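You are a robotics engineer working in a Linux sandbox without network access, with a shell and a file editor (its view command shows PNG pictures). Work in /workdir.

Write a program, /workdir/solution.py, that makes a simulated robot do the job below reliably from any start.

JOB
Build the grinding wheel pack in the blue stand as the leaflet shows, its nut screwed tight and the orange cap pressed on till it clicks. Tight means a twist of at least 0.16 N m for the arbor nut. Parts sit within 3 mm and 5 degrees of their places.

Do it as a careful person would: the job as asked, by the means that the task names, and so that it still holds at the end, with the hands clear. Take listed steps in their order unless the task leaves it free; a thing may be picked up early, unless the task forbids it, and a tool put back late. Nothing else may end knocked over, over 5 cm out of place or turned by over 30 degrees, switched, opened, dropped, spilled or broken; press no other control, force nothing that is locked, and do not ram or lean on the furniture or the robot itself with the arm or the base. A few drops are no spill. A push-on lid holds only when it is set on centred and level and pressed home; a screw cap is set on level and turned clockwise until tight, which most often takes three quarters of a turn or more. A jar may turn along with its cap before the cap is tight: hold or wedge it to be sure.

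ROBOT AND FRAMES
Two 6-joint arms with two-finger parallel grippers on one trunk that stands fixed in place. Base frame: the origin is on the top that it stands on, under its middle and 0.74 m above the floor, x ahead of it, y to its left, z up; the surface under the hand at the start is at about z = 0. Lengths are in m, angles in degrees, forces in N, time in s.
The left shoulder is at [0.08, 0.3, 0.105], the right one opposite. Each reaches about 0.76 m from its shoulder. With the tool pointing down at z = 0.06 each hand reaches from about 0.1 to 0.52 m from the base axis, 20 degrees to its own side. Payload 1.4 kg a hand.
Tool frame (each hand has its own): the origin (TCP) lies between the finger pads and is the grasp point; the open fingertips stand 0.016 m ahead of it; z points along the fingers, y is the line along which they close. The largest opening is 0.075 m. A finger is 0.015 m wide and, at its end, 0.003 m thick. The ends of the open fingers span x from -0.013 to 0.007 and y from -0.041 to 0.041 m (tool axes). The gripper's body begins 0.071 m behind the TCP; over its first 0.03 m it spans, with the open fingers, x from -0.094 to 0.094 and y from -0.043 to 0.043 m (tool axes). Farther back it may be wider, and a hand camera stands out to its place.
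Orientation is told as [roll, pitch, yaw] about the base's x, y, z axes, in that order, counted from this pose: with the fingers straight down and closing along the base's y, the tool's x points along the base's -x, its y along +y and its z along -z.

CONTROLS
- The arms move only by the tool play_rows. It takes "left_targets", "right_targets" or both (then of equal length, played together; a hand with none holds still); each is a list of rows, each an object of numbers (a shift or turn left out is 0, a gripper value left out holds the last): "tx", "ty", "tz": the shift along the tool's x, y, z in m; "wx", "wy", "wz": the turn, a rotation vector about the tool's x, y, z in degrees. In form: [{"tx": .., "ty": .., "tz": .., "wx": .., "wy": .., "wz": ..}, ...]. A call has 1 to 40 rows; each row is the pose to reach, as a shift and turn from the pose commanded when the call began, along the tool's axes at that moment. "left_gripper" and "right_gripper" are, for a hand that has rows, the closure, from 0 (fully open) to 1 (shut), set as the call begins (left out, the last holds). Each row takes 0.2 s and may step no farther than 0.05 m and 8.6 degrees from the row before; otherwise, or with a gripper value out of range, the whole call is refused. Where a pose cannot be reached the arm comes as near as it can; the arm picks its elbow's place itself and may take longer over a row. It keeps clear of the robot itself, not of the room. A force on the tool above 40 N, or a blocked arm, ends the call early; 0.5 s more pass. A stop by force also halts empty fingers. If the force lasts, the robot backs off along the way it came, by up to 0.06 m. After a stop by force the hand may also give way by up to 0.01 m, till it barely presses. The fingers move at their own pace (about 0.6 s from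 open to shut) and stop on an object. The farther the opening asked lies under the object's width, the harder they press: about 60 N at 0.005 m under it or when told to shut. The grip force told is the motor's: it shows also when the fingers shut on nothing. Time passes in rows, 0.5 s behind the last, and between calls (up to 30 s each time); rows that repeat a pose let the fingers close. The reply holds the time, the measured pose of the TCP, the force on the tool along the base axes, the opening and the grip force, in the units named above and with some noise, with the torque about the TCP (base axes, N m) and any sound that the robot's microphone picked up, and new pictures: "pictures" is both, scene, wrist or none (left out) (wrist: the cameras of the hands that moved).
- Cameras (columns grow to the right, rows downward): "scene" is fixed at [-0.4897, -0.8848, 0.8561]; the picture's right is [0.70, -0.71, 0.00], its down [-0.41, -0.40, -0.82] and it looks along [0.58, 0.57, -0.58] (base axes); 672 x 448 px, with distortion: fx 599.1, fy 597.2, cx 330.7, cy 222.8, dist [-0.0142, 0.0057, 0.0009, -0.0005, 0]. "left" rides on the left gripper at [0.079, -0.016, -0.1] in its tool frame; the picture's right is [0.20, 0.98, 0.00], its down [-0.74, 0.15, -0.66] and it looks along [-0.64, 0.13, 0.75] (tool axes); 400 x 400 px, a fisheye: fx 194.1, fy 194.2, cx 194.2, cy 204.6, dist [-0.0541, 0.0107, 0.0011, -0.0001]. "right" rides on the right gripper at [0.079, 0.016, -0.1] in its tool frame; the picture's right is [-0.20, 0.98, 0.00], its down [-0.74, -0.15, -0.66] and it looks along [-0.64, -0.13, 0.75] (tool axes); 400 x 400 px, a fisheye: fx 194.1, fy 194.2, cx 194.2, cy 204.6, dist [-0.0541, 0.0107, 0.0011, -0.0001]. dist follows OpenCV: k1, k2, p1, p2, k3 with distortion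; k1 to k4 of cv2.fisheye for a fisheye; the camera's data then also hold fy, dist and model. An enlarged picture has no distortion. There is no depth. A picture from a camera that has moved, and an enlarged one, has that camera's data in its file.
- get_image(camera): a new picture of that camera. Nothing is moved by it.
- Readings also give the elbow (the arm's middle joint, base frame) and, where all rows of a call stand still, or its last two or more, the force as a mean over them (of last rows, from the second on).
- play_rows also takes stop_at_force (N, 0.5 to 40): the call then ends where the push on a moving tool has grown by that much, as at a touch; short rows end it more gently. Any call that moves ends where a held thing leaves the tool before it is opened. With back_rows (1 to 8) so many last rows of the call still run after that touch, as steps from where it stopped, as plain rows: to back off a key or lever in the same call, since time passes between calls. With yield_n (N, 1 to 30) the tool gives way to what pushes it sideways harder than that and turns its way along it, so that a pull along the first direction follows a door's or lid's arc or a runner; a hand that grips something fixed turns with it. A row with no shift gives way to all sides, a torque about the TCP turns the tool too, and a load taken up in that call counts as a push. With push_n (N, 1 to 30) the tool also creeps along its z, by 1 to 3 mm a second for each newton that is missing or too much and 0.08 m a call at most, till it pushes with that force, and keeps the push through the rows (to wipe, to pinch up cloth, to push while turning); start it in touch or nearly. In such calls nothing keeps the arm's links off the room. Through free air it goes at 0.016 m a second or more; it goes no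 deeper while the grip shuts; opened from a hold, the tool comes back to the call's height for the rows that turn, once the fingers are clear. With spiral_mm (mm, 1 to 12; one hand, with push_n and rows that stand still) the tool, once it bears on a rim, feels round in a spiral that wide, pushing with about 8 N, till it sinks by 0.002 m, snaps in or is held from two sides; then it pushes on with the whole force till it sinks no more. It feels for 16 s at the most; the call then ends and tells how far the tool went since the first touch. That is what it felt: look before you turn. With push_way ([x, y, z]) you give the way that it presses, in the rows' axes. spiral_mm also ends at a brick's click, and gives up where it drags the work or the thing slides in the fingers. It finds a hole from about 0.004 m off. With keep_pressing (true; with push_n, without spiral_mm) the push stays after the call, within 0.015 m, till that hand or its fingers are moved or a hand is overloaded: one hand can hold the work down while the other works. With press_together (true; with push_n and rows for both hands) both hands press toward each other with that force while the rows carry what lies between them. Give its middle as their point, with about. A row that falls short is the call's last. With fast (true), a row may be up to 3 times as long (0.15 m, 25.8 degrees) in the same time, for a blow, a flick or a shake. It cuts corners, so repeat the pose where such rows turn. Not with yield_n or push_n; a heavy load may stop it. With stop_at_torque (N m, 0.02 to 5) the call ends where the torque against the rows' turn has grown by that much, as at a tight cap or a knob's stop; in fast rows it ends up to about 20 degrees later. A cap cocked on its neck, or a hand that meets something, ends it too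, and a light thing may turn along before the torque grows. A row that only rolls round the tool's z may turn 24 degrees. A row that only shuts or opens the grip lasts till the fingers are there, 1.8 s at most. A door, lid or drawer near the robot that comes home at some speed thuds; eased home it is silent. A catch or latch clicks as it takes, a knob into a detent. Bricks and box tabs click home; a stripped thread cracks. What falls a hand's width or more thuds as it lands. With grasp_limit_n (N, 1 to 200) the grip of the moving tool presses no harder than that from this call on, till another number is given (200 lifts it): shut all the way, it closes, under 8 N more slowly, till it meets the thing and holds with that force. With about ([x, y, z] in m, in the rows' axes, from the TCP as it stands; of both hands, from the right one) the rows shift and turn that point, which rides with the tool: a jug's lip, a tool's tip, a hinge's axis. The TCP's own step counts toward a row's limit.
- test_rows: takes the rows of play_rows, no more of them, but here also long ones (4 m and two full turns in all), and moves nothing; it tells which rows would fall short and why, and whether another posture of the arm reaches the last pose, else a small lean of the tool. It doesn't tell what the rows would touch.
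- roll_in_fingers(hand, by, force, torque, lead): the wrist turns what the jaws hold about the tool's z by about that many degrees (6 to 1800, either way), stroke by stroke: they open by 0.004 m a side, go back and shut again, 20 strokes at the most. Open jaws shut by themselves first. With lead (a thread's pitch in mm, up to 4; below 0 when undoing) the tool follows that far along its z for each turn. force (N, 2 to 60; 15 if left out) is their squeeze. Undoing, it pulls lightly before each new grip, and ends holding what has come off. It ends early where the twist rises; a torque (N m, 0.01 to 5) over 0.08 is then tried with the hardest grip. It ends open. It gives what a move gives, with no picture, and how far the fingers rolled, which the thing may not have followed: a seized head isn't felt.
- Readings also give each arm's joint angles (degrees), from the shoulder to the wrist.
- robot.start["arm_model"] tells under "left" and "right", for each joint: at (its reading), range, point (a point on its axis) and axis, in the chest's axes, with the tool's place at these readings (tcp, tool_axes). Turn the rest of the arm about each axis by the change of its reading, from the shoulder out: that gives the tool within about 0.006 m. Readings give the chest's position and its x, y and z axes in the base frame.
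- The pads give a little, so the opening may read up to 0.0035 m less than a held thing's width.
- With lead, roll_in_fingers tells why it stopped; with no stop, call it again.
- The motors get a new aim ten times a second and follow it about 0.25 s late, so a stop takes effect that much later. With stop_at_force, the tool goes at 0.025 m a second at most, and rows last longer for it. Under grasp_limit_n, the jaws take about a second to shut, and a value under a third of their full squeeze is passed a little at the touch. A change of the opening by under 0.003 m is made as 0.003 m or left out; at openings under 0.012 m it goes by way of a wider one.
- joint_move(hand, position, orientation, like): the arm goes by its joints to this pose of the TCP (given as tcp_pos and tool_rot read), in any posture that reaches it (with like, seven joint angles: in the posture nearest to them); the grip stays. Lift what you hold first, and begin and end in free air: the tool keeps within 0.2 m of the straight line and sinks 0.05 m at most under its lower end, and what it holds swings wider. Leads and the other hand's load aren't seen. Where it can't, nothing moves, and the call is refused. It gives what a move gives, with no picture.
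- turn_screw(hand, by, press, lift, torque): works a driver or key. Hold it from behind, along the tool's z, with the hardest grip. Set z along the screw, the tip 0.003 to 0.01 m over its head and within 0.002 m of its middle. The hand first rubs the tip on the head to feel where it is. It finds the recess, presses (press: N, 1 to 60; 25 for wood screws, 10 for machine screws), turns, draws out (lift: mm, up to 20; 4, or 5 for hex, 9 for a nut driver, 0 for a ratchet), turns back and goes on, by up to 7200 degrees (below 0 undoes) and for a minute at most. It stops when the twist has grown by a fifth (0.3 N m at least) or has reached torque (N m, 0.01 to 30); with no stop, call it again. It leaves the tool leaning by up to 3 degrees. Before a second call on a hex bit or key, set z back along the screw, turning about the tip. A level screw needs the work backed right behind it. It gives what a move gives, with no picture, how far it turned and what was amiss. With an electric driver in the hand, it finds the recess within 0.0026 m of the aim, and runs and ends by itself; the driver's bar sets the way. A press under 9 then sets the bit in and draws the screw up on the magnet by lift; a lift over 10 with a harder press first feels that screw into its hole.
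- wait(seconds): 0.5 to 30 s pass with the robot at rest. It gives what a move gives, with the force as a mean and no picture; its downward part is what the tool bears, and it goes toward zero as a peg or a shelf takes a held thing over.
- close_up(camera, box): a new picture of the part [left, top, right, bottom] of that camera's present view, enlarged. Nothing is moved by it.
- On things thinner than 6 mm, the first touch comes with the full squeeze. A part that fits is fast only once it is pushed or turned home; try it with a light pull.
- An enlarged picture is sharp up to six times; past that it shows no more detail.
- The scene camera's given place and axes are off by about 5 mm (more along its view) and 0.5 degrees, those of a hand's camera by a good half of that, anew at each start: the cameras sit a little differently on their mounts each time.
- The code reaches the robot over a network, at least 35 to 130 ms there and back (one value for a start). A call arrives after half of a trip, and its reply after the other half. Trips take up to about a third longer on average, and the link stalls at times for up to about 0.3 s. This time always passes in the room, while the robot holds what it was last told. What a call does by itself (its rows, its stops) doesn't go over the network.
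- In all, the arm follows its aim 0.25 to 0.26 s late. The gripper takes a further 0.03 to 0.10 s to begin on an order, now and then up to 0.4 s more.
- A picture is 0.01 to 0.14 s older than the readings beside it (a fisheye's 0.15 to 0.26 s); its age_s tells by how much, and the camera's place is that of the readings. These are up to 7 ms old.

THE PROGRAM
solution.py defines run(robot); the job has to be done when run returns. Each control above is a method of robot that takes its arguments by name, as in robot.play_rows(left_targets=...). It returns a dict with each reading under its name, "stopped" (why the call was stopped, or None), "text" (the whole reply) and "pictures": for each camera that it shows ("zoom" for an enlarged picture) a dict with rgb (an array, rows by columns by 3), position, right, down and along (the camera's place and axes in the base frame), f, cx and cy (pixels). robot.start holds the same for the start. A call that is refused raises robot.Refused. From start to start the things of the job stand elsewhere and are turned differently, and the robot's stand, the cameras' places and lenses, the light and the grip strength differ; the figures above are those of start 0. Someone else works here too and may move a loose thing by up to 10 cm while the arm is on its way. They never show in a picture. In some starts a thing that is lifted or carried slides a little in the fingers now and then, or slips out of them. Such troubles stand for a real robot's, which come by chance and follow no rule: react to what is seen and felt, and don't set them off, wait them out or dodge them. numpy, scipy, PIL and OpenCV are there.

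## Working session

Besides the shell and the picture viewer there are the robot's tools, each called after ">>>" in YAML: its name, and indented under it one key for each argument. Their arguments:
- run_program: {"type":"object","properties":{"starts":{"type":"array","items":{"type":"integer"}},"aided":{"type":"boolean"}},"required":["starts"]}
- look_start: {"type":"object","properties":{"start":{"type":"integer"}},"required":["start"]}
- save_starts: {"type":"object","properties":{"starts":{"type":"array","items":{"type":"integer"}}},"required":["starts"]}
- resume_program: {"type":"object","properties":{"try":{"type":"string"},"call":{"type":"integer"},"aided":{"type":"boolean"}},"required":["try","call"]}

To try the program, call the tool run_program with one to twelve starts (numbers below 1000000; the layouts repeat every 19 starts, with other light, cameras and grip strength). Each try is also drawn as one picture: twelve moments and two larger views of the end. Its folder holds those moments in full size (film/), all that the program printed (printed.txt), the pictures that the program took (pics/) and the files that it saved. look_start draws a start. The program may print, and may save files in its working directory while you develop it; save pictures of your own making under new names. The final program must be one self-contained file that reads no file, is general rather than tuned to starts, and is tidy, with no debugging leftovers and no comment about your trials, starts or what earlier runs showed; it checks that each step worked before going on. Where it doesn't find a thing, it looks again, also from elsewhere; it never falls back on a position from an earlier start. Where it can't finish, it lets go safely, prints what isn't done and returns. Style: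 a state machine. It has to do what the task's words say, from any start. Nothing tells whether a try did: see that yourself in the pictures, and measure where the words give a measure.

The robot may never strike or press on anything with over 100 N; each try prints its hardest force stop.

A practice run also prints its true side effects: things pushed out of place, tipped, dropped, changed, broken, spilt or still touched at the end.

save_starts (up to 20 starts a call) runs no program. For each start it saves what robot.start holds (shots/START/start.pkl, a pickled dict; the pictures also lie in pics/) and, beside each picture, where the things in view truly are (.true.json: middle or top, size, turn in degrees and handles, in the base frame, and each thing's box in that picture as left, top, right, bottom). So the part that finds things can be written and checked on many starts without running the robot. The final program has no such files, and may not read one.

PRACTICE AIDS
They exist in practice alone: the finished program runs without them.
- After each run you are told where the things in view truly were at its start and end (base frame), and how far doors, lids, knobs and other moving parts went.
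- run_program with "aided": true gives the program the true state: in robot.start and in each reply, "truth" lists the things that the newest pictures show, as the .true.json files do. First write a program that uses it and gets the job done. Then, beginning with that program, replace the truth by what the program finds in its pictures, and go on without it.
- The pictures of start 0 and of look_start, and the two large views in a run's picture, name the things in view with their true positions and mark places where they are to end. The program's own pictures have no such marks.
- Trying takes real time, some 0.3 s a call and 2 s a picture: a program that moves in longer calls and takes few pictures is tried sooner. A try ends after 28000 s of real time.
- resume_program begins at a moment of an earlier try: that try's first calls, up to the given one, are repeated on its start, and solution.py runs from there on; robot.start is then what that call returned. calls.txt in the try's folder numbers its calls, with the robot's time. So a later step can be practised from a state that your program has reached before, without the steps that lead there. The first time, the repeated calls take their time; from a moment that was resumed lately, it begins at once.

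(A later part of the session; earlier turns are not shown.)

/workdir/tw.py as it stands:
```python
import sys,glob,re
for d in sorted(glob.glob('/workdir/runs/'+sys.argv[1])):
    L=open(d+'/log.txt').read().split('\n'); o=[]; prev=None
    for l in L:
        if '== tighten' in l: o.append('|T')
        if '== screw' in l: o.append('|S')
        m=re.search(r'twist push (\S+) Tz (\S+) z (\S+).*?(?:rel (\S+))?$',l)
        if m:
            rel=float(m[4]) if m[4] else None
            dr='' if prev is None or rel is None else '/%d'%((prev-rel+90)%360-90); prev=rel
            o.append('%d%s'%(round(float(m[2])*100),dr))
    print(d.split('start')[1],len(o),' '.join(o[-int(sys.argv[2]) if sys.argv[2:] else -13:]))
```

>>> run_program:
  starts: [73,74,75,76,77,78,79,80,81,82,83,84]
  aided: true

```text
start 73: the program ran to its end; ended at 1079 s after 561 calls; force stops 0; side effects: none; picture: runs/051_start73/film.png
truly, at the start (base frame, m): arbor stand middle [0.287, -0.168, 0.023], turned -86.0 degrees; grinding arbor middle [0.363, -0.495, 0.087], turned -90.0 degrees; red spacer middle [0.22, -0.435, 0.009], turned 99.0 degrees; gold flat wheel middle [0.235, 0.162, 0.013], turned 116.0 degrees; blue spacer middle [0.282, -0.381, 0.016], turned -164.0 degrees; green bevel wheel middle [0.362, 0.155, 0.014], turned -90.0 degrees; red spacer middle [0.412, -0.227, 0.005], turned -50.0 degrees; purple cup wheel middle [0.135, 0.014, 0.009], turned 132.0 degrees; yellow spacer middle [0.359, -0.552, 0.015], turned -96.0 degrees; brass washer middle [0.421, -0.047, 0.009], turned -91.0 degrees; arbor nut middle [0.506, 0.169, 0.006], turned 139.0 degrees; thread cap middle [0.191, -0.286, 0.008], turned -36.0 degrees; duster middle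 [0.286, 0.342, 0.023], its own corners [[0.331, 0.38, 0.001], [0.387, 0.284, 0.002], [0.283, 0.356, 0.058], [0.262, 0.445, 0.001]], 23% lying open; spacer board middle [0.32, -0.41, 0.015], turned -90.0 degrees; leaflet middle [0.575, -0.164, 0.133], turned -91.0 degrees; wheel board middle [0.32, 0.07, 0.007], turned -90.0 degrees
truly, at the end (base frame, m): arbor stand middle [0.287, -0.168, 0.023], turned -86.0 degrees; grinding arbor middle [0.287, -0.168, 0.103], turned 129.0 degrees; gold flat wheel middle [0.287, -0.168, 0.08], turned -118.0 degrees; blue spacer middle [0.287, -0.168, 0.093], turned 46.0 degrees; green bevel wheel middle [0.287, -0.168, 0.106], turned 26.0 degrees; purple cup wheel middle [0.287, -0.168, 0.131], turned 160.0 degrees; yellow spacer middle [0.287, -0.168, 0.139], turned 130.0 degrees; brass washer middle [0.287, -0.168, 0.154], turned 70.0 degrees; arbor nut middle [0.287, -0.168, 0.165], turned -142.0 degrees; thread cap middle [0.287, -0.168, 0.181], turned -92.0 degrees; duster middle [0.286, 0.342, 0.023], its own corners [[0.331, 0.38, 0.001], [0.387, 0.284, 0.002], [0.283, 0.356, 0.058], [0.262, 0.445, 0.001]], 23% lying open; spacer board middle [0.32, -0.41, 0.015], turned -90.0 degrees; wheel board middle [0.32, 0.07, 0.007], turned -90.0 degrees
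setback 194 pick blue spacer : the blue spacer is not where it was expected
The wheel pack is built.
calls 561 cpu 73

start 74: the simulator could not run this start; take another

start 75: the program ran to its end; ended at 1096 s after 577 calls; force stops 0; side effects: none; picture: runs/051_start75/film.png
truly, at the start (base frame, m): arbor stand middle [0.284, 0.113, 0.023], turned -94.0 degrees; grinding arbor middle [0.363, -0.195, 0.087], turned -90.0 degrees; red spacer middle [0.239, -0.286, 0.005], turned -64.0 degrees; gold flat wheel middle [0.314, 0.297, 0.013], turned 25.0 degrees; blue spacer middle [0.571, -0.129, 0.008], turned 160.0 degrees; green bevel wheel middle [0.363, 0.455, 0.014], turned -90.0 degrees; red spacer middle [0.174, -0.06, 0.005], turned -8.0 degrees; purple cup wheel middle [0.162, 0.332, 0.009], turned 86.0 degrees; yellow spacer middle [0.401, -0.074, 0.019], turned -23.0 degrees; brass washer middle [0.392, 0.334, 0.012], turned 37.0 degrees; arbor nut middle [0.487, 0.39, 0.006], turned 172.0 degrees; thread cap middle [0.336, -0.297, 0.008], turned 89.0 degrees; wheel board middle [0.32, 0.37, 0.007], turned -90.0 degrees; spacer board middle [0.32, -0.11, 0.015], turned -90.0 degrees; leaflet middle [0.582, 0.125, 0.133], turned -87.0 degrees; duster middle [0.286, 0.642, 0.023], its own corners [[0.331, 0.68, 0.001], [0.387, 0.584, 0.002], [0.283, 0.656, 0.058], [0.262, 0.745, 0.001]], 23% lying open
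truly, at the end (base frame, m): arbor stand middle [0.284, 0.113, 0.023], turned -95.0 degrees; gold flat wheel middle [0.284, 0.113, 0.08], turned 117.0 degrees; green bevel wheel middle [0.284, 0.113, 0.106], turned -24.0 degrees; purple cup wheel middle [0.284, 0.113, 0.131], turned 150.0 degrees; yellow spacer middle [0.284, 0.113, 0.139], turned 139.0 degrees; brass washer middle [0.284, 0.113, 0.154], turned 123.0 degrees; arbor nut middle [0.284, 0.113, 0.165], turned 4.0 degrees; thread cap middle [0.284, 0.113, 0.181], turned 151.0 degrees; duster middle [0.286, 0.642, 0.023], its own corners [[0.331, 0.68, 0.001], [0.387, 0.584, 0.002], [0.283, 0.656, 0.058], [0.262, 0.745, 0.001]], 23% lying open; wheel board middle [0.32, 0.37, 0.007], turned -90.0 degrees; spacer board middle [0.32, -0.11, 0.015], turned -90.0 degrees
setback 214 slide blue spacer : the blue spacer caught on its way down
The wheel pack is built.
calls 577 cpu 76

start 76: the program ran to its end; ended at 1209 s after 624 calls; force stops 0; side effects: none; picture: runs/051_start76/film.png
truly, at the start (base frame, m): arbor stand middle [0.298, -0.087, 0.023], turned -88.0 degrees; grinding arbor middle [0.363, -0.395, 0.087], turned -90.0 degrees; red spacer middle [0.398, -0.262, 0.013], turned 62.0 degrees; gold flat wheel middle [0.388, 0.064, 0.013], turned 117.0 degrees; blue spacer middle [0.411, -0.088, 0.008], turned -166.0 degrees; green bevel wheel middle [0.363, 0.255, 0.014], turned -90.0 degrees; red spacer middle [0.228, -0.253, 0.011], turned 53.0 degrees; purple cup wheel middle [0.16, 0.065, 0.009], turned -88.0 degrees; yellow spacer middle [0.137, -0.247, 0.011], turned 71.0 degrees; brass washer middle [0.49, 0.229, 0.004], turned 126.0 degrees; arbor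 nut middle [0.082, 0.131, 0.006], turned 92.0 degrees; thread cap middle [0.162, -0.507, 0.008], turned 155.0 degrees; spacer board middle [0.32, -0.31, 0.015], turned -90.0 degrees; wheel board middle [0.32, 0.17, 0.007], turned -90.0 degrees; duster middle [0.286, 0.442, 0.023], its own corners [[0.331, 0.48, 0.001], [0.387, 0.384, 0.002], [0.283, 0.456, 0.058], [0.262, 0.545, 0.001]], 23% lying open; leaflet middle [0.568, -0.076, 0.133], turned -95.0 degrees
truly, at the end (base frame, m): arbor stand middle [0.298, -0.086, 0.023], turned -88.0 degrees; grinding arbor middle [0.298, -0.087, 0.103], turned 111.0 degrees; gold flat wheel middle [0.298, -0.087, 0.08], turned -122.0 degrees; blue spacer middle [0.298, -0.087, 0.093], turned -22.0 degrees; green bevel wheel middle [0.298, -0.087, 0.106], turned 3.0 degrees; red spacer middle [0.298, -0.087, 0.117], turned -81.0 degrees; purple cup wheel middle [0.298, -0.087, 0.131], turned 65.0 degrees; yellow spacer middle [0.298, -0.087, 0.139], turned 34.0 degrees; brass washer middle [0.298, -0.087, 0.154], turned -113.0 degrees; arbor nut middle [0.298, -0.087, 0.165], turned -135.0 degrees; thread cap middle [0.298, -0.087, 0.181], turned -102.0 degrees; spacer board middle [0.32, -0.31, 0.015], turned -90.0 degrees; wheel board middle [0.32, 0.17, 0.007], turned -90.0 degrees
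setback 326 pass_on yellow spacer : a pose was out of reach
setback 336 pick yellow spacer : the yellow spacer is not where it was expected
setback 356 pick yellow spacer : something holds the hand back
setback 399 pick brass washer : something holds the hand back
The wheel pack is built.
calls 623 cpu 87

start 77: the program ran to its end; ended at 1056 s after 537 calls; force stops 0; side effects: none; picture: runs/051_start77/film.png
truly, at the start (base frame, m): arbor stand middle [0.31, 0.021, 0.023], turned -92.0 degrees; grinding arbor middle [0.363, -0.295, 0.087], turned -90.0 degrees; red spacer middle [0.262, -0.328, 0.013], turned 22.0 degrees; gold flat wheel middle [0.339, 0.155, 0.013], turned -30.0 degrees; blue spacer middle [0.098, -0.132, 0.008], turned 111.0 degrees; green bevel wheel middle [0.372, 0.346, 0.014], turned -91.0 degrees; red spacer middle [0.459, -0.251, 0.005], turned -8.0 degrees; purple cup wheel middle [0.182, 0.302, 0.009], turned 165.0 degrees; yellow spacer middle [0.2, -0.123, 0.011], turned -24.0 degrees; brass washer middle [0.432, 0.134, 0.008], turned 0.0 degrees; arbor nut middle [0.512, 0.312, 0.006], turned -141.0 degrees; thread cap middle [0.164, -0.011, 0.008], turned 136.0 degrees; wheel board middle [0.328, 0.262, 0.007], turned -91.0 degrees; spacer board middle [0.32, -0.21, 0.015], turned -90.0 degrees; duster middle [0.286, 0.542, 0.023], its own corners [[0.331, 0.58, 0.001], [0.387, 0.484, 0.002], [0.283, 0.556, 0.058], [0.262, 0.645, 0.001]], 23% lying open; leaflet middle [0.566, 0.049, 0.133], turned -91.0 degrees
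truly, at the end (base frame, m): arbor stand middle [0.31, 0.021, 0.023], turned -92.0 degrees; grinding arbor middle [0.309, 0.021, 0.103], turned 102.0 degrees; gold flat wheel middle [0.309, 0.021, 0.08], turned 90.0 degrees; green bevel wheel middle [0.309, 0.021, 0.106], turned -7.0 degrees; purple cup wheel middle [0.309, 0.021, 0.131], turned -134.0 degrees; yellow spacer middle [0.309, 0.021, 0.139], turned 136.0 degrees; brass washer middle [0.309, 0.021, 0.154], turned 96.0 degrees; arbor nut middle [0.309, 0.021, 0.165], turned 72.0 degrees; thread cap middle [0.309, 0.021, 0.181], turned 160.0 degrees; duster middle [0.286, 0.542, 0.023], its own corners [[0.331, 0.58, 0.001], [0.387, 0.484, 0.002], [0.283, 0.556, 0.058], [0.262, 0.645, 0.001]], 23% lying open; wheel board middle [0.328, 0.262, 0.007], turned -91.0 degrees; spacer board middle [0.32, -0.21, 0.015], turned -90.0 degrees
The wheel pack is built.
calls 537 cpu 67

start 78: the program ran to its end; ended at 1039 s after 556 calls; force stops 0; side effects: none; picture: runs/051_start78/film.png
truly, at the start (base frame, m): arbor stand middle [0.315, 0.148, 0.023], turned -87.0 degrees; grinding arbor middle [0.363, -0.195, 0.087], turned -90.0 degrees; red spacer middle [0.334, -0.054, 0.013], turned -11.0 degrees; gold flat wheel middle [0.322, 0.278, 0.013], turned 12.0 degrees; blue spacer middle [0.258, -0.284, 0.008], turned 41.0 degrees; green bevel wheel middle [0.363, 0.455, 0.014], turned -90.0 degrees; red spacer middle [0.176, -0.047, 0.005], turned -46.0 degrees; purple cup wheel middle [0.096, 0.475, 0.009], turned 66.0 degrees; yellow spacer middle [0.47, -0.243, 0.011], turned 22.0 degrees; brass washer middle [0.169, 0.247, 0.004], turned -109.0 degrees; arbor nut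 middle [0.471, 0.53, 0.006], turned 165.0 degrees; thread cap middle [0.279, -0.195, 0.016], turned 103.0 degrees; wheel board middle [0.32, 0.37, 0.007], turned -90.0 degrees; leaflet middle [0.557, 0.134, 0.133], turned -94.0 degrees; spacer board middle [0.32, -0.11, 0.015], turned -90.0 degrees; duster middle [0.286, 0.642, 0.023], its own corners [[0.331, 0.68, 0.001], [0.387, 0.584, 0.002], [0.283, 0.656, 0.058], [0.262, 0.745, 0.001]], 23% lying open
truly, at the end (base frame, m): arbor stand middle [0.315, 0.148, 0.023], turned -87.0 degrees; grinding arbor middle [0.315, 0.148, 0.103], turned 90.0 degrees; gold flat wheel middle [0.315, 0.147, 0.08], turned 125.0 degrees; green bevel wheel middle [0.315, 0.147, 0.106], turned -11.0 degrees; purple cup wheel middle [0.315, 0.147, 0.131], turned 62.0 degrees; yellow spacer middle [0.314, 0.147, 0.139], turned -145.0 degrees; brass washer middle [0.315, 0.147, 0.154], turned -40.0 degrees; arbor nut middle [0.315, 0.148, 0.165], turned -65.0 degrees; thread cap middle [0.315, 0.148, 0.181], turned 158.0 degrees; wheel board middle [0.32, 0.37, 0.007], turned -90.0 degrees; duster middle [0.286, 0.642, 0.023], its own corners [[0.331, 0.68, 0.001], [0.387, 0.584, 0.002], [0.283, 0.656, 0.058], [0.262, 0.745, 0.001]], 23% lying open; spacer board middle [0.32, -0.11, 0.015], turned -90.0 degrees
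setback 212 slide blue spacer : the blue spacer caught on its way down
The wheel pack is built.
calls 556 cpu 71

start 79: the program ran to its end; ended at 1043 s after 534 calls; force stops 0; side effects: none; picture: runs/051_start79/film.png
truly, at the start (base frame, m): arbor stand middle [0.266, 0.132, 0.023], turned -90.0 degrees; grinding arbor middle [0.363, -0.195, 0.087], turned -90.0 degrees; red spacer middle [0.241, -0.14, 0.013], turned 16.0 degrees; gold flat wheel middle [0.254, 0.256, 0.013], turned 78.0 degrees; blue spacer middle [0.404, 0.06, 0.008], turned -7.0 degrees; green bevel wheel middle [0.363, 0.455, 0.014], turned -90.0 degrees; red spacer middle [0.415, -0.121, 0.01], turned 169.0 degrees; purple cup wheel middle [0.171, 0.345, 0.009], turned -14.0 degrees; yellow spacer middle [0.454, -0.186, 0.011], turned 42.0 degrees; brass washer middle [0.4, 0.379, 0.012], turned -17.0 degrees; arbor nut middle [0.457, 0.463, 0.006], turned 55.0 degrees; thread cap middle [0.071, -0.126, 0.008], turned 157.0 degrees; wheel board middle [0.32, 0.37, 0.007], turned -90.0 degrees; spacer board middle [0.32, -0.11, 0.015], turned -90.0 degrees; leaflet middle [0.578, 0.103, 0.133], turned -96.0 degrees; duster middle [0.286, 0.642, 0.023], its own corners [[0.331, 0.68, 0.001], [0.387, 0.584, 0.002], [0.283, 0.656, 0.058], [0.262, 0.745, 0.001]], 23% lying open
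truly, at the end (base frame, m): arbor stand middle [0.266, 0.132, 0.023], turned -90.0 degrees; grinding arbor middle [0.266, 0.132, 0.103], turned 91.0 degrees; gold flat wheel middle [0.266, 0.132, 0.08], turned 152.0 degrees; green bevel wheel middle [0.266, 0.132, 0.106], turned -23.0 degrees; purple cup wheel middle [0.266, 0.132, 0.131], turned 37.0 degrees; yellow spacer middle [0.266, 0.132, 0.139], turned -129.0 degrees; brass washer middle [0.266, 0.132, 0.154], turned 53.0 degrees; arbor nut middle [0.266, 0.132, 0.165], turned -176.0 degrees; thread cap middle [0.266, 0.132, 0.181], turned -122.0 degrees; wheel board middle [0.32, 0.37, 0.007], turned -90.0 degrees; duster middle [0.286, 0.642, 0.023], its own corners [[0.331, 0.68, 0.001], [0.387, 0.584, 0.002], [0.283, 0.656, 0.058], [0.262, 0.745, 0.001]], 23% lying open; spacer board middle [0.32, -0.11, 0.015], turned -90.0 degrees
The wheel pack is built.
calls 534 cpu 66

start 80: the program ran to its end; ended at 1116 s after 573 calls; force stops 0; side effects: none; picture: runs/051_start80/film.png
truly, at the start (base frame, m): arbor stand middle [0.29, -0.151, 0.023], turned -88.0 degrees; grinding arbor middle [0.366, -0.486, 0.087], turned -93.0 degrees; red spacer middle [0.194, -0.506, 0.005], turned -120.0 degrees; gold flat wheel middle [0.085, -0.1, 0.005], turned 69.0 degrees; blue spacer middle [0.408, -0.268, 0.014], turned -7.0 degrees; green bevel wheel middle [0.363, 0.155, 0.014], turned -90.0 degrees; red spacer middle [0.347, -0.318, 0.013], turned 43.0 degrees; purple cup wheel middle [0.158, 0.081, 0.009], turned -132.0 degrees; yellow spacer middle [0.299, -0.457, 0.019], turned 162.0 degrees; brass washer middle [0.567, 0.101, 0.004], turned -74.0 degrees; arbor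 nut middle [0.362, 0.013, 0.014], turned -89.0 degrees; thread cap middle [0.2, -0.334, 0.008], turned -139.0 degrees; duster middle [0.286, 0.342, 0.023], its own corners [[0.331, 0.38, 0.001], [0.387, 0.284, 0.002], [0.283, 0.356, 0.058], [0.262, 0.445, 0.001]], 23% lying open; spacer board middle [0.328, -0.398, 0.015], turned -93.0 degrees; leaflet middle [0.554, -0.178, 0.133], turned -90.0 degrees; wheel board middle [0.32, 0.07, 0.007], turned -90.0 degrees
truly, at the end (base frame, m): arbor stand middle [0.29, -0.151, 0.023], turned -88.0 degrees; grinding arbor middle [0.29, -0.152, 0.103], turned -176.0 degrees; gold flat wheel middle [0.29, -0.152, 0.08], turned -176.0 degrees; green bevel wheel middle [0.29, -0.152, 0.106], turned 80.0 degrees; red spacer middle [0.29, -0.152, 0.117], turned -70.0 degrees; purple cup wheel middle [0.29, -0.152, 0.131], turned 154.0 degrees; yellow spacer middle [0.29, -0.152, 0.139], turned 79.0 degrees; brass washer middle [0.29, -0.152, 0.154], turned 153.0 degrees; arbor nut middle [0.29, -0.152, 0.165], turned 153.0 degrees; thread cap middle [0.29, -0.152, 0.181], turned -47.0 degrees; duster middle [0.286, 0.342, 0.023], its own corners [[0.331, 0.38, 0.001], [0.387, 0.284, 0.002], [0.283, 0.356, 0.058], [0.262, 0.445, 0.001]], 23% lying open; spacer board middle [0.328, -0.399, 0.015], turned -93.0 degrees; wheel board middle [0.32, 0.07, 0.007], turned -90.0 degrees
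setback 278 pick purple cup wheel : the purple cup wheel is not where it was expected
The wheel pack is built.
calls 573 cpu 68

start 81: the program ran to its end; ended at 1083 s after 557 calls; force stops 0; side effects: none; picture: runs/051_start81/film.png
truly, at the start (base frame, m): arbor stand middle [0.29, 0.13, 0.023], turned -90.0 degrees; grinding arbor middle [0.363, -0.195, 0.087], turned -90.0 degrees; red spacer middle [0.251, -0.176, 0.013], turned 111.0 degrees; gold flat wheel middle [0.237, 0.328, 0.013], turned -71.0 degrees; blue spacer middle [0.367, 0.028, 0.013], turned 98.0 degrees; green bevel wheel middle [0.362, 0.455, 0.014], turned -90.0 degrees; red spacer middle [0.515, -0.13, 0.005], turned -150.0 degrees; purple cup wheel middle [0.372, 0.255, 0.017], turned -62.0 degrees; yellow spacer middle [0.07, -0.114, 0.011], turned -91.0 degrees; brass washer middle [0.346, 0.335, 0.012], turned 152.0 degrees; arbor nut middle [0.241, 0.463, 0.014], turned 104.0 degrees; thread cap middle [0.284, -0.248, 0.012], turned -76.0 degrees; wheel board middle [0.32, 0.37, 0.007], turned -90.0 degrees; leaflet middle [0.551, 0.145, 0.133], turned -88.0 degrees; spacer board middle [0.32, -0.11, 0.015], turned -90.0 degrees; duster middle [0.286, 0.642, 0.023], its own corners [[0.331, 0.68, 0.001], [0.387, 0.584, 0.002], [0.283, 0.656, 0.058], [0.262, 0.745, 0.001]], 23% lying open
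truly, at the end (base frame, m): arbor stand middle [0.29, 0.13, 0.023], turned -90.0 degrees; grinding arbor middle [0.29, 0.13, 0.103], turned 106.0 degrees; gold flat wheel middle [0.289, 0.13, 0.08], turned -3.0 degrees; green bevel wheel middle [0.29, 0.13, 0.106], turned -6.0 degrees; purple cup wheel middle [0.289, 0.13, 0.131], turned 56.0 degrees; yellow spacer middle [0.29, 0.13, 0.139], turned 47.0 degrees; brass washer middle [0.29, 0.13, 0.154], turned -99.0 degrees; arbor nut middle [0.29, 0.13, 0.165], turned -127.0 degrees; thread cap middle [0.29, 0.13, 0.181], turned -41.0 degrees; duster middle [0.286, 0.642, 0.023], its own corners [[0.331, 0.68, 0.001], [0.387, 0.584, 0.002], [0.283, 0.656, 0.058], [0.262, 0.745, 0.001]], 23% lying open; wheel board middle [0.32, 0.37, 0.007], turned -90.0 degrees; spacer board middle [0.32, -0.11, 0.015], turned -90.0 degrees
setback 285 pick yellow spacer : the yellow spacer is not where it was expected
The wheel pack is built.
calls 557 cpu 69

start 82: the program ran to its end; ended at 1121 s after 576 calls; force stops 0; side effects: none; picture: runs/051_start82/film.png
truly, at the start (base frame, m): arbor stand middle [0.248, -0.101, 0.023], turned -90.0 degrees; grinding arbor middle [0.298, -0.463, 0.087], turned -89.0 degrees; red spacer middle [0.297, -0.521, 0.009], turned 14.0 degrees; gold flat wheel middle [0.332, 0.037, 0.013], turned -23.0 degrees; blue spacer middle [0.153, -0.285, 0.012], turned -67.0 degrees; green bevel wheel middle [0.309, 0.213, 0.014], turned -92.0 degrees; red spacer middle [0.355, -0.38, 0.009], turned -105.0 degrees; purple cup wheel middle [0.477, 0.153, 0.009], turned 69.0 degrees; yellow spacer middle [0.413, -0.451, 0.011], turned -77.0 degrees; brass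 washer middle [0.062, 0.143, 0.004], turned -52.0 degrees; arbor nut middle [0.185, 0.221, 0.014], turned -113.0 degrees; thread cap middle [0.261, -0.218, 0.008], turned 5.0 degrees; spacer board middle [0.255, -0.378, 0.015], turned -89.0 degrees; leaflet middle [0.519, -0.116, 0.133], turned -92.0 degrees; duster middle [0.236, 0.392, 0.023], its own corners [[0.281, 0.43, 0.001], [0.337, 0.334, 0.002], [0.233, 0.406, 0.058], [0.212, 0.495, 0.001]], 23% lying open; wheel board middle [0.264, 0.129, 0.007], turned -92.0 degrees
truly, at the end (base frame, m): arbor stand middle [0.247, -0.101, 0.023], turned -90.0 degrees; grinding arbor middle [0.247, -0.101, 0.103], turned 146.0 degrees; gold flat wheel middle [0.247, -0.102, 0.08], turned 118.0 degrees; blue spacer middle [0.248, -0.102, 0.093], turned -141.0 degrees; green bevel wheel middle [0.248, -0.102, 0.106], turned 24.0 degrees; red spacer middle [0.248, -0.102, 0.117], turned 120.0 degrees; purple cup wheel middle [0.248, -0.102, 0.131], turned -126.0 degrees; brass washer middle [0.248, -0.102, 0.154], turned 31.0 degrees; arbor nut middle [0.247, -0.101, 0.165], turned 75.0 degrees; thread cap middle [0.247, -0.101, 0.181], turned 38.0 degrees; duster middle [0.236, 0.392, 0.023], its own corners [[0.281, 0.43, 0.001], [0.337, 0.334, 0.002], [0.233, 0.406, 0.058], [0.212, 0.495, 0.001]], 23% lying open; spacer board middle [0.252, -0.381, 0.015], turned -88.0 degrees; wheel board middle [0.264, 0.13, 0.007], turned -92.0 degrees
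The wheel pack is built.
calls 576 cpu 80

start 83: the program ran to its end; ended at 1115 s after 592 calls; force stops 0; side effects: none; picture: runs/051_start83/film.png
truly, at the start (base frame, m): arbor stand middle [0.28, 0.025, 0.023], turned -82.0 degrees; grinding arbor middle [0.363, -0.295, 0.087], turned -90.0 degrees; gold flat wheel middle [0.152, 0.2, 0.005], turned 3.0 degrees; blue spacer middle [0.407, -0.172, 0.016], turned 88.0 degrees; green bevel wheel middle [0.336, 0.351, 0.014], turned -83.0 degrees; red spacer middle [0.282, -0.403, 0.005], turned -23.0 degrees; purple cup wheel middle [0.524, 0.406, 0.009], turned -15.0 degrees; yellow spacer middle [0.305, -0.347, 0.017], turned -39.0 degrees; brass washer middle [0.445, 0.332, 0.004], turned -46.0 degrees; thread cap middle [0.07, -0.154, 0.008], turned 145.0 degrees; wheel board middle [0.304, 0.262, 0.007], turned -83.0 degrees; spacer board middle [0.32, -0.21, 0.015], turned -90.0 degrees; duster middle [0.286, 0.542, 0.023], its own corners [[0.331, 0.58, 0.001], [0.387, 0.484, 0.002], [0.283, 0.556, 0.058], [0.262, 0.645, 0.001]], 23% lying open; leaflet middle [0.582, 0.05, 0.133], turned -90.0 degrees
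truly, at the end (base frame, m): arbor stand middle [0.28, 0.025, 0.023], turned -82.0 degrees; grinding arbor middle [0.28, 0.025, 0.103], turned 162.0 degrees; gold flat wheel middle [0.28, 0.025, 0.08], turned 109.0 degrees; green bevel wheel middle [0.28, 0.025, 0.106], turned 41.0 degrees; purple cup wheel middle [0.28, 0.025, 0.131], turned 105.0 degrees; brass washer middle [0.28, 0.025, 0.154], turned 99.0 degrees; arbor nut middle [0.28, 0.025, 0.165], turned -52.0 degrees; thread cap middle [0.28, 0.025, 0.181], turned -148.0 degrees; duster middle [0.286, 0.542, 0.023], its own corners [[0.331, 0.58, 0.001], [0.387, 0.484, 0.002], [0.283, 0.556, 0.058], [0.262, 0.645, 0.001]], 23% lying open; wheel board middle [0.304, 0.261, 0.007], turned -83.0 degrees; spacer board middle [0.32, -0.21, 0.015], turned -90.0 degrees
The wheel pack is built.
calls 592 cpu 83

start 84: the program ran to its end; ended at 1138 s after 619 calls; force stops 0; side effects: none; picture: runs/051_start84/film.png
truly, at the start (base frame, m): arbor stand middle [0.298, -0.071, 0.023], turned -74.0 degrees; grinding arbor middle [0.363, -0.395, 0.087], turned -90.0 degrees; red spacer middle [0.306, -0.439, 0.013], turned -94.0 degrees; gold flat wheel middle [0.064, 0.154, 0.005], turned 35.0 degrees; blue spacer middle [0.363, -0.334, 0.016], turned -8.0 degrees; green bevel wheel middle [0.365, 0.257, 0.014], turned -89.0 degrees; red spacer middle [0.47, -0.391, 0.005], turned 129.0 degrees; purple cup wheel middle [0.146, -0.007, 0.009], turned -56.0 degrees; yellow spacer middle [0.204, -0.296, 0.011], turned 180.0 degrees; brass washer middle [0.366, 0.172, 0.012], turned -89.0 degrees; arbor nut middle [0.371, 0.097, 0.014], turned -66.0 degrees; spacer board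 middle [0.32, -0.31, 0.015], turned -90.0 degrees; wheel board middle [0.324, 0.171, 0.007], turned -89.0 degrees; duster middle [0.286, 0.442, 0.023], its own corners [[0.331, 0.48, 0.001], [0.387, 0.384, 0.002], [0.283, 0.456, 0.058], [0.262, 0.545, 0.001]], 23% lying open; leaflet middle [0.539, -0.074, 0.133], turned -89.0 degrees
truly, at the end (base frame, m): arbor stand middle [0.298, -0.071, 0.023], turned -74.0 degrees; grinding arbor middle [0.298, -0.071, 0.103], turned -95.0 degrees; gold flat wheel middle [0.298, -0.07, 0.08], turned -52.0 degrees; blue spacer middle [0.298, -0.071, 0.093], turned 25.0 degrees; green bevel wheel middle [0.298, -0.07, 0.106], turned 167.0 degrees; red spacer middle [0.298, -0.07, 0.117], turned 141.0 degrees; purple cup wheel middle [0.298, -0.07, 0.131], turned -141.0 degrees; yellow spacer middle [0.298, -0.07, 0.139], turned -136.0 degrees; brass washer middle [0.298, -0.07, 0.154], turned 149.0 degrees; arbor nut middle [0.298, -0.071, 0.165], turned -80.0 degrees; thread cap middle [0.298, -0.071, 0.181], turned 82.0 degrees; duster middle [0.286, 0.442, 0.023], its own corners [[0.331, 0.48, 0.001], [0.387, 0.384, 0.002], [0.283, 0.456, 0.058], [0.262, 0.545, 0.001]], 23% lying open; spacer board middle [0.32, -0.31, 0.015], turned -90.0 degrees; wheel board middle [0.324, 0.172, 0.007], turned -89.0 degrees
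setback 160 align gold flat wheel : ): the held thing left the tool; the commanded pos
setback 266 pick second red spacer : the second red spacer is not where it was expected
setback 367 align brass washer : ): the held thing left the tool; the commanded pos
The wheel pack is built.
calls 619 cpu 79
```

```bash
cd /workdir; awk -F'[][ ]' '$2>=312 && $2<=404' runs/051_start76/log.txt | grep -v colour | cut -c1-210 | head -130
```

```text
[312 514s]    TEXT test_rows ["left hand would fall short: row 19, 20, 21, 22, 23, 24, 25, 26, 27, 28, 29 (row 19: the arm can't take that pose from this posture; short by 0.015 m and 218.0 degrees; another pos
[312 514s]   grasp left turn -10 lean 42 lift 0.002 -0.12
[312 514s]   grasp left turn 120 lean -30 lift 0.0 0.0
[312 514s]   grasp left turn -10 lean 42 lift 0.004 -0.12
[312 514s]   grasp left turn 120 lean -30 lift 0.002 0.0
[312 514s]   grasp left turn 20 lean 24 lift 0.0 -0.24
[312 514s]   grasp left turn 0 lean 42 lift 0.0 -0.12
[312 514s]   grasp left turn -30 lean 36 lift 0.0 -0.12
[312 514s]   grasp left turn -10 lean 30 lift 0.0 -0.24
[313 514s]    TEXT test_rows ['left hand would fall short: row 14, 15, 16, 17, 18, 19, 20, 21, 22, 23 (row 14: the arm would meet the other arm; short by 0.012 m and 0.0 degrees; no clear posture reaches the la
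[313 514s]   grasp left turn 0 lean 42 lift 0.002 -0.12
[313 514s]   grasp left turn -20 lean 42 lift 0.0 0.0
[313 514s]   grasp left turn -10 lean 30 lift 0.002 -0.24
[313 514s]   grasp left turn 120 lean -30 lift 0.004 0.0
[313 514s]   grasp left turn 20 lean 24 lift 0.002 -0.24
[313 514s]   grasp left turn -40 lean 36 lift 0.0 0.12
[313 514s]   grasp left turn -30 lean 36 lift 0.002 -0.12
[313 514s]   grasp left turn 110 lean -24 lift 0.0 -0.12
[313 514s]   grasp left turn 10 lean 24 lift 0.0 -0.24
[313 514s]   grasp left turn -40 lean 36 lift 0.004 0.12
[313 514s]   grasp left turn 110 lean -18 lift 0.0 -0.12
[313 514s]   grasp left turn 0 lean 42 lift 0.004 -0.12
[313 514s]   grasp left turn 120 lean -24 lift 0.0 -0.12
[313 514s]   grasp left turn -40 lean 36 lift 0.002 0.12
[313 514s]   grasp left turn 120 lean -18 lift 0.0 -0.12
[313 514s]   grasp left turn -80 lean 30 lift 0.002 0.24
[314 514s]    TEXT test_rows ['left hand would fall short: row 3, 4, 5, 6, 7, 8, 9, 10, 11, 12, 13 (row 3: the arm would meet the other arm; short by 0.002 m and 4.0 degrees; no clear posture reaches the last p
[314 514s]   grasp left turn -20 lean 42 lift 0.002 0.0
[314 514s]   grasp left turn -60 lean 30 lift 0.002 0.24
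[314 514s]   grasp left turn 110 lean -30 lift 0.0 -0.12
[314 514s]   grasp left turn 120 lean -36 lift 0.0 0.0
[315 514s]    TEXT test_rows ["left hand would fall short: row 20, 21, 22, 23, 24, 25, 26, 27, 28, 29, 30 (row 20: the arm can't take that pose from this posture; short by 0.017 m and 278.0 degrees; another pos
[315 514s]   grasp left turn -30 lean 36 lift 0.004 -0.12
[315 514s]   grasp left turn 120 lean -12 lift 0.0 -0.12
[316 514s]    TEXT test_rows ['left hand would fall short: row 20, 21, 22, 23, 24, 25, 26, 27, 28, 29, 30 (row 20: the arm would meet the other arm; short by 0.013 m and 9.0 degrees; no clear posture reaches th
[316 514s]   grasp left turn 10 lean 42 lift 0.004 -0.12
[316 514s]   grasp left turn 120 lean -18 lift 0.002 -0.12
[316 514s]   grasp left turn -80 lean 30 lift 0.0 0.24
[316 514s]   grasp left turn 110 lean -24 lift 0.002 -0.12
[316 514s]   grasp left turn 120 lean -30 lift 0.0 -0.12
[316 514s]   grasp left turn 120 lean -24 lift 0.002 -0.12
[316 514s]   grasp left turn -70 lean 30 lift 0.002 0.24
[316 514s]   grasp left turn -20 lean 42 lift 0.004 0.0
[316 514s]   grasp left turn 120 lean -12 lift 0.002 -0.12
[316 514s]   grasp left turn -30 lean 42 lift 0.002 0.24
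[316 514s]   grasp left turn 110 lean -30 lift 0.002 -0.12
[316 514s]   grasp left turn 120 lean -18 lift 0.004 -0.12
[316 514s]   grasp left turn -30 lean 42 lift 0.0 0.24
[316 514s]   grasp left turn 120 lean -36 lift 0.002 0.0
[316 514s]   grasp left turn 110 lean -24 lift 0.004 -0.12
[316 514s]   grasp left turn 120 lean -12 lift 0.004 -0.12
[316 514s]   grasp left turn 120 lean -30 lift 0.002 -0.12
[316 514s]   grasp left turn 10 lean 42 lift 0.002 -0.12
[316 514s]   grasp left turn 120 lean -24 lift 0.004 -0.12
[316 514s]   grasp left turn -70 lean 30 lift 0.0 0.24
[316 514s]   grasp left turn -50 lean 30 lift 0.002 0.24
[316 514s]   grasp left turn 110 lean -30 lift 0.004 -0.12
[316 514s]   grasp left turn 30 lean 24 lift 0.0 -0.24
[316 514s]   grasp left turn 100 lean -18 lift 0.0 -0.24
[318 527s]     move l 34 miss [-0.8  1.6 -1.3  0.6  0.1 -0.2] lead [ 0.4  1.4  1.  -2.1 -0.8 -0.7] F [-1.4  3.3  1.3] T [0.07, 0.06, -0.07] z 61.8
[319 529s]     move l 4 miss [ 0.8 -0.9  0.6 -0.2 -0.1  0. ] lead [ 0.3  1.5  1.2 -2.  -0.5 -0.8] F [-1.5  3.3  1.8] T [0.13, 0.08, -0.03] z 34.7
[320 529s]   fit#147 yellow spacer m 0.71 at [ 141.9 -249.1    5.2] tilt 0.6 moved [ 0.6 -0.4  0.5  0.2 -0.1 -0. ] | vs truth [ 4.9 -2.   5.2] tilt 0
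[320 529s]   note yellow spacer [ 141.9 -249.1    5.2]
[321 531s]     move l 1 miss [-0.9 -0.7  1.1 -0.3 -0.  -0.1] lead [-0.1  1.7 -1.4  1.5 -0.9 -0.8] F [-3.   8.8 -0.5] T [-0.11, 0.0, -0.1] z 31.8
[322 532s]     move l 1 miss [ 0.5 -0.4  0.5  0.1  0.2  0. ] lead [ 0.3  1.4 -0.6  1.  -1.  -0.8] F [-4.2 10.8 -0.7] T [-0.1, 0.02, -0.02] z 31.3
[323 534s]     grip (0.0,) gap 31.0 60.2
[324 536s]     move l 3 miss [-0.9 -1.3 -3.   0.2  0.5  0.1] lead [-0.4 -2.6  1.5  1.3 -1.2  0.4] F [  4.4 -12.1  -0.3] T [-0.15, 0.04, -0.01] z 54.9
[325 536s]   fit#148 yellow spacer m 0.78 at [ 139.6 -245.3   25.7] tilt 8.2 moved [-1.   1.8  0.5  5.3  1.9 -0. ] | vs truth [ 4.2 -2.8  6.6] tilt 8
[325 536s] == align yellow spacer
[325 536s] == pass_on yellow spacer
[326 538s]    TEXT play_rows ['left hand out of reach, approached as far as the arm can: row 3 (row 3: the arm would meet the other arm; short by 0.028 m and 2.0 degrees)']
[326 538s] !! SETBACK a pose was out of reach
[326 538s] == recover yellow spacer
[326 538s] == align yellow spacer
[326 538s] == pass_on yellow spacer
[327 546s]     move l 31 miss [-5.9  7.7  8.3  0.6 -0.3  1. ] lead [ 0.2 -0.2  0.2 -3.4 -0.9  2.4] F [ 0.7 -7.2  0.3] T [0.08, 0.09, 0.1] z 63.1
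[328 546s]   fit#149 yellow spacer m 0.84 at [174.    6.6  33.5] tilt 1.0 moved [ 1.3 -1.  -0.  -3.1 -4.  -0.1] | vs truth [-0.9  1.4  5.5] tilt 1
[329 549s]     move l 10 miss [-3.   6.5 12.   0.1 -0.4  0.3] lead [ 0.8  3.5 -0.2 -3.6 -0.6  2.1] F [-1.  -0.2  1.6] T [0.08, 0.02, 0.1] z 39.7
[330 551s]     grip (np.float64(0.046),) gap 45.8 0.0
[330 551s]   note yellow spacer [180.   -1.6   0. ]
[331 553s]     move l 4 miss [-2.1  9.6  5.7  2.1  0.3 -0.2] lead [ 0.5 -0.4 -1.7 -1.  -0.5  1.3] F [-0.7  0.1 -4.3] T [-0.12, 0.09, 0.02] z 87.2
[331 553s] == pick yellow spacer
[331 553s]   grasp right turn 0 lean 30 lift 0.0 0.0
[332 562s]     move l 35 miss [-10.1  11.   20.    1.4  -0.9   1. ] lead [-3.4 -1.2  5.8 -5.1 -0.3 -3.4] F [3.5 1.4 4.6] T [0.01, 0.16, 0.03] z 270.0
[333 563s]     grip (np.float64(0.046),) gap 46.1 0.0
[335 573s]     move r 32 miss [ 0.6 -1.4 -1.6 -0.2  0.4 -0.1] lead [ 0.7  1.1  0.6  1.4  1.4 -0.5] F [ 0.1 -0.4  1.4] T [0.11, 0.05, -0.06] z 62.7
[336 573s]   fit#150 yellow spacer m 0.06 at [179.8  16.3  17.4] tilt 11.3 moved [-0.2 17.9 17.4 11.  -2.7  2.8] | vs truth [ 22.4 -70.8  17.2] tilt 0
[336 573s] !! SETBACK the yellow spacer is not where it was expected
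[336 573s] == recover yellow spacer
[337 576s]     move r 4 miss [ 0.8  0.8  1.3 -0.  -0.4  0.3] lead [ 0.4 -1.2 -1.4  1.3  0.9 -0.1] F [ 1.2 -0.4 -3.8] T [0.12, 0.01, 0.03] z 106.0
[337 576s] == pick yellow spacer
[337 576s] == search yellow spacer
[338 584s]     move r 34 miss [-4.  -4.7  1.4 -1.2  1.  -1.4] lead [-0.3 -1.  -1.5  1.6 -0.8  0.8] F [ 1.5  0.5 -3.8] T [-0.18, 0.06, 0.04] z 251.4
[339 590s]     move l 22 miss [-4.6  6.1 10.   0.3 -0.4  1.5] lead [ 0.5  1.9  0.3 -4.6  0.6  0.5] F [-2.1  6.9 -4.7] T [0.12, 0.07, -0.08] z 210.0
[341 595s]     move l 18 miss [-14.2   9.3  15.3   1.5   0.2   0.3] lead [-2.5 -0.5  5.3 -2.6  0.7 -1.5] F [ 2.6 -1.   4.6] T [0.07, -0.09, 0.07] z 265.3
[342 601s]     move r 25 miss [-4.3  3.3  1.7  0.5  0.8  1.9] lead [ 0.3  1.1 -0.9 -1.3  0.5  0.6] F [-1.2 -7.6 -4.1] T [-0.08, 0.09, 0.07] z 201.7
[344 601s]   fit#151 yellow spacer m 0.89 at [157.1  87.9   1.8] tilt 0.3 moved [ 1.1  5.9 -4.2  0.3 -0.1  0.1] | vs truth [0.1 2.9 1.8] tilt 0
[344 601s]   fit#152 brass washer m 0.40 at [156.4  88.9   9.5] tilt 23.1 moved [ 0.4  6.9  3.5 16.5 16.2 -2.5] | vs truth [-332.5 -141.2    9.2] tilt 0
[344 601s]   fit#153 yellow spacer m 0.89 at [157.2  88.    1.7] tilt 0.3 moved [ 1.2  6.  -4.3  0.3 -0.1 -0. ] | vs truth [0.1 2.9 1.7] tilt 0
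[344 601s]   note yellow spacer [157.2  88.    1.7]
[344 601s] == pick yellow spacer
[344 601s]   grasp left turn 10 lean 30 lift 0.0 0.0
[345 610s]     move r 25 miss [-1.5 -0.7 -0.4 -0.3  0.4 -1.9] lead [-0.8 -0.8  0.5  1.5 -1.  -0.8] F [ 5.  -0.3  3.6] T [-0.14, -0.01, -0.09] z 249.6
[346 612s]     grip (np.float64(0.046),) gap 45.8 0.0
[348 616s]     move l 15 miss [-7.1  7.7 10.2  1.2 -0.2  0.7] lead [ 1.7  1.1  3.4 -7.   1.2  1.6] F [ 2.1 -3.7  2.7] T [0.12, 0.06, -0.09] z 76.3
[349 616s]   fit#154 yellow spacer m 0.92 at [155.4  84.    1.3] tilt 0.3 moved [-1.7 -4.  -0.5 -0.5 -0.1  0. ] | vs truth [-1.6 -1.   1.3] tilt 0
[349 616s]   note yellow spacer [155.4  84.    1.3]
[349 616s]   grasp left turn 10 lean 30 lift 0.0 0.0
[351 618s]     move l 1 miss [-5.9  8.5  9.7  1.2 -0.2  1.2] lead [ 1.9  2.9  3.2 -6.9  2.6  2.6] F [0.4 1.  2.9] T [0.12, 0.03, 0.01] z 75.2
[352 620s]     move l 6 miss [-1.   5.2 -0.3  0.2 -0.2 -0.2] lead [ 1.9  4.2  2.5 -7.5  2.7  2.3] F [-2.3  0.3  3.5] T [0.12, 0.03, 0.1] z 35.3
[353 620s]   fit#155 yellow spacer m 0.75 at [154.9  84.5   0.8] tilt 0.4 moved [-0.5  0.6 -0.5 -0.2  0.2  0. ] | vs truth [-2.1 -0.4  0.8] tilt 0
[353 620s]   note yellow spacer [154.9  84.5   0.8]
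[354 622s]     move l 1 miss [-1.2 -0.   0.2 -0.8  0.3  0.9] lead [ 1.9  5.   1.9 -7.2  2.7  0.7] F [-1.6  1.2  4.3] T [0.16, -0.05, 0.0] z 31.3
[355 623s]     move l 1 miss [-0.8  1.2 -0.7  0.6  0.9  1. ] lead [ 1.8  4.4 -0.2 -4.3  2.6  2.4] F [-1.6  3.1 -3.2] T [-0.11, -0.08, 0.07] z 30.5
[356 624s]     move l 1 miss [-3.5 -5.5 14.8 -2.8 -1.1 -1.2] lead [ 1.3  3.   2.4 -5.3  1.8  2.5] F [ 2.7 -4.2  1.3] T [-0.06, 0.04, 0.04] z 46.0
[356 624s] !! SETBACK something holds the hand back
[356 624s] == recover yellow spacer
[357 626s]     move l 4 miss [-6.9  8.   7.7  1.2  0.4 -0.9] lead [ 1.9  1.1  0.9 -3.6  1.8  1.4] F [ 1.3 -0.2 -4.3] T [-0.09, -0.02, -0.02] z 95.7
[357 626s] == pick yellow spacer
[357 626s]   grasp right turn 0 lean 30 lift 0.0 0.0
[358 631s]     move l 18 miss [-9.5  9.9 13.7  0.3 -0.3  0.3] lead [-3.2  0.5  3.3 -2.1  0.1 -2. ] F [-1.6 -3.7 -6.4] T [0.1, -0.09, 0.07] z 263.7
[359 633s]     grip (np.float64(0.046),) gap 46.1 0.1
[361 642s]     move r 33 miss [-3.3  0.5  0.5  0.3  0.5 -0.1] lead [ 0.1  1.4  0.4 -1.1  0.9 -1. ] F [ 1.  -1.2  1.8] T [-0.04, 0.12, -0.03] z 65.7
[362 642s]   fit#156 yellow spacer m 0.94 at [156.5  90.5   1.9] tilt 0.2 moved [1.6 6.  1.2 0.5 0.2 0.6] | vs truth [-0.4  5.5  1.9] tilt 0
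[362 642s]   note yellow spacer [156.5  90.5   1.9]
[362 642s]   grasp right turn 0 lean 30 lift 0.0 0.0
[364 644s]     move r 1 miss [-1.2 -2.6 -1.  -0.2  0.  -0.1] lead [-0.7  1.7 -1.9 -0.3 -0.1 -0.9] F [-1.3 -5.6 -0.6] T [-0.06, 0.08, -0.05] z 65.3
[365 646s]     move r 4 miss [ 2.4  1.2  0.5 -0.2 -0.2 -0. ] lead [-0.5  1.2  1.3 -1.6 -0.7 -0.7] F [-1.3  0.3  3.5] T [-0.11, 0.02, -0.05] z 36.8
[366 646s]   fit#157 yellow spacer m 0.80 at [158.   91.4   3.5] tilt 0.5 moved [ 1.4  0.9  1.5  0.4  0.  -0.5] | vs truth [1.  6.3 3.5] tilt 0
[366 646s]   note yellow spacer [158.   91.4   3.5]
```

```bash
cd /workdir; python tw.py 'runs/051*' | cut -c1-200 | tail -30
```

```text
(no output)
```

```bash
cd /workdir; sed -n 324,332p runs/051_start76/calls.txt | cut -c1-260; grep -n -i "refus" runs/051_start76/calls.txt | cut -c1-300 | head; grep -c "" runs/051_start76/calls.txt; grep -i -c "refus" runs/04[0-2]*/calls.txt | grep -v ":0"; grep "move l" runs/051_start76/log.txt | awk -F'[][ ]' '$2>=380' | cut -c1-110 | head -20; cat tw.py
```

```text
324 535.5 s play_rows
325 535.6 s close_up
326 537.5 s play_rows
327 545.5 s play_rows
328 545.6 s close_up
329 548.9 s play_rows
330 550.7 s play_rows
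331 552.9 s play_rows
332 561.6 s play_rows
623
[394 695s]     move l 14 miss [-10.4  14.9  13.2   0.5  -0.2   1.2] lead [-2.   4.9  0.2 -4.   1.2 -0.3] F [0.
[397 697s]     move l 1 miss [-8.8  9.  10.4  0.5 -0.2  0.3] lead [-1.8  4.9 -1.9 -3.5  1.2 -1.2] F [-5.3  0.9
[398 699s]     move l 5 miss [-9.8  2.2 -4.   0.5  1.3 -0.3] lead [-1.8  5.6 -0.6 -4.1  1.4 -1.6] F [-0.9  1.6
[399 701s]     move l 2 miss [-9.   2.1 -4.3  0.5  1.5 -0.3] lead [-1.7  6.  -2.4 -4.9  1.4 -2. ] F [-7.5  2.7
[400 703s]     move l 3 miss [-4.8  3.4  9.4 -0.2  0.3  0.3] lead [-1.4  1.  -1.5 -1.4  1.  -1.4] F [ 0.3 -0.5
[402 705s]     move l 6 miss [-4.8 13.5 14.3  0.6 -0.4  1. ] lead [-1.3  4.5 -1.7 -1.7  1.6 -0.5] F [-7.9 -0.5
[405 707s]     move l 1 miss [-5.8  7.4 13.8  0.2 -0.3  0.2] lead [-1.8  4.4  0.6 -4.4  1.4 -2.1] F [0.6 0.5 3
[406 710s]     move l 6 miss [-3.   3.   1.8 -0.1 -0.3  0.4] lead [-2.2  5.4 -0.5 -4.   0.7 -2.1] F [0.5 0.7 3
[408 711s]     move l 2 miss [-4.9  1.7 -1.   0.2  0.6  0.6] lead [-2.3  6.  -2.6 -4.2 -0.2 -1.6] F [-6.5  2. 
[409 712s]     move l 1 miss [-2.8  1.2 -0.8  0.5  0.4 -0.7] lead [-2.3  6.1 -2.8 -4.8  1.6 -0.4] F [-10.3   2
[410 714s]     move l 1 miss [-2.3  0.5 -0.8  0.4  0.4 -0.7] lead [-2.2  6.2 -2.8 -5.4  1.7 -2.1] F [-9.2  4. 
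[411 715s]     move l 1 miss [ 0.7  0.5 -0.9 -0.1  0.2  0.2] lead [-1.7  5.8 -2.5 -5.5  1.7 -2. ] F [-7.   2.6
[413 719s]     move l 4 miss [-7.6  5.   8.4  0.7  0.4  0. ] lead [-1.2  1.3 -2.1 -1.4 -0.1 -0.3] F [-0.4 -0.5
[414 721s]     move l 2 miss [-7.4  3.6  7.7  0.6  0.3  0. ] lead [-1.4  3.9 -2.5 -3.9  1.9 -1.8] F [-3.7  0.4
[416 727s]     move l 18 miss [-5.5  1.4  9.3  0.3 -0.3  0.7] lead [-0.1  1.9  1.1 -2.   0.5 -0.2] F [-4.5  9.
[417 728s]     move l 3 miss [-4.9  1.8  2.4  1.3  0.3  0.5] lead [ 0.9 -1.4  2.8 -4.8  2.4  1.3] F [ 4.3 -9.5
[420 731s]     move l 2 miss [ 0.8  1.3 -0.6  0.1  0.1  0.2] lead [ 0.8 -1.2  2.5 -4.7  2.4  1.3] F [ 4.6 -8.5
[421 732s]     move l 1 miss [-2.8 -4.5  5.5 -0.9 -0.7 -0.7] lead [ 0.2  0.6 -0.1 -3.2  2.3  1.2] F [-2.2  2.7
[422 733s]     move l 1 miss [-5.   3.8 -0.3  0.9  0.7 -0.4] lead [ 0.9  2.2  1.7 -1.1  2.2  0.4] F [-0.7 -0.5
[423 735s]     move l 1 miss [-2.2  5.7 -1.6  1.2  0.8  0.2] lead [ 0.8  2.3  1.7 -3.5  0.6 -0. ] F [-2.7  3.8
import sys,glob,re
for d in sorted(glob.glob('/workdir/runs/'+sys.argv[1])):
    L=open(d+'/log.txt').read().split('\n'); o=[]; prev=None
    for l in L:
        if '== tighten' in l: o.append('|T')
        if '== screw' in l: o.append('|S')
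        m=re.search(r'twist push (\S+) Tz (\S+) z (\S+).*?(?:rel (\S+))?$',l)
        if m:
            rel=float(m[4]) if m[4] else None
            dr='' if prev is None or rel is None else '/%d'%((prev-rel+90)%360-90); prev=rel
            o.append('%d%s'%(round(float(m[2])*100),dr))
    print(d.split('start')[1],len(o),' '.join(o[-int(sys.argv[2]) if sys.argv[2:] else -13:]))
```

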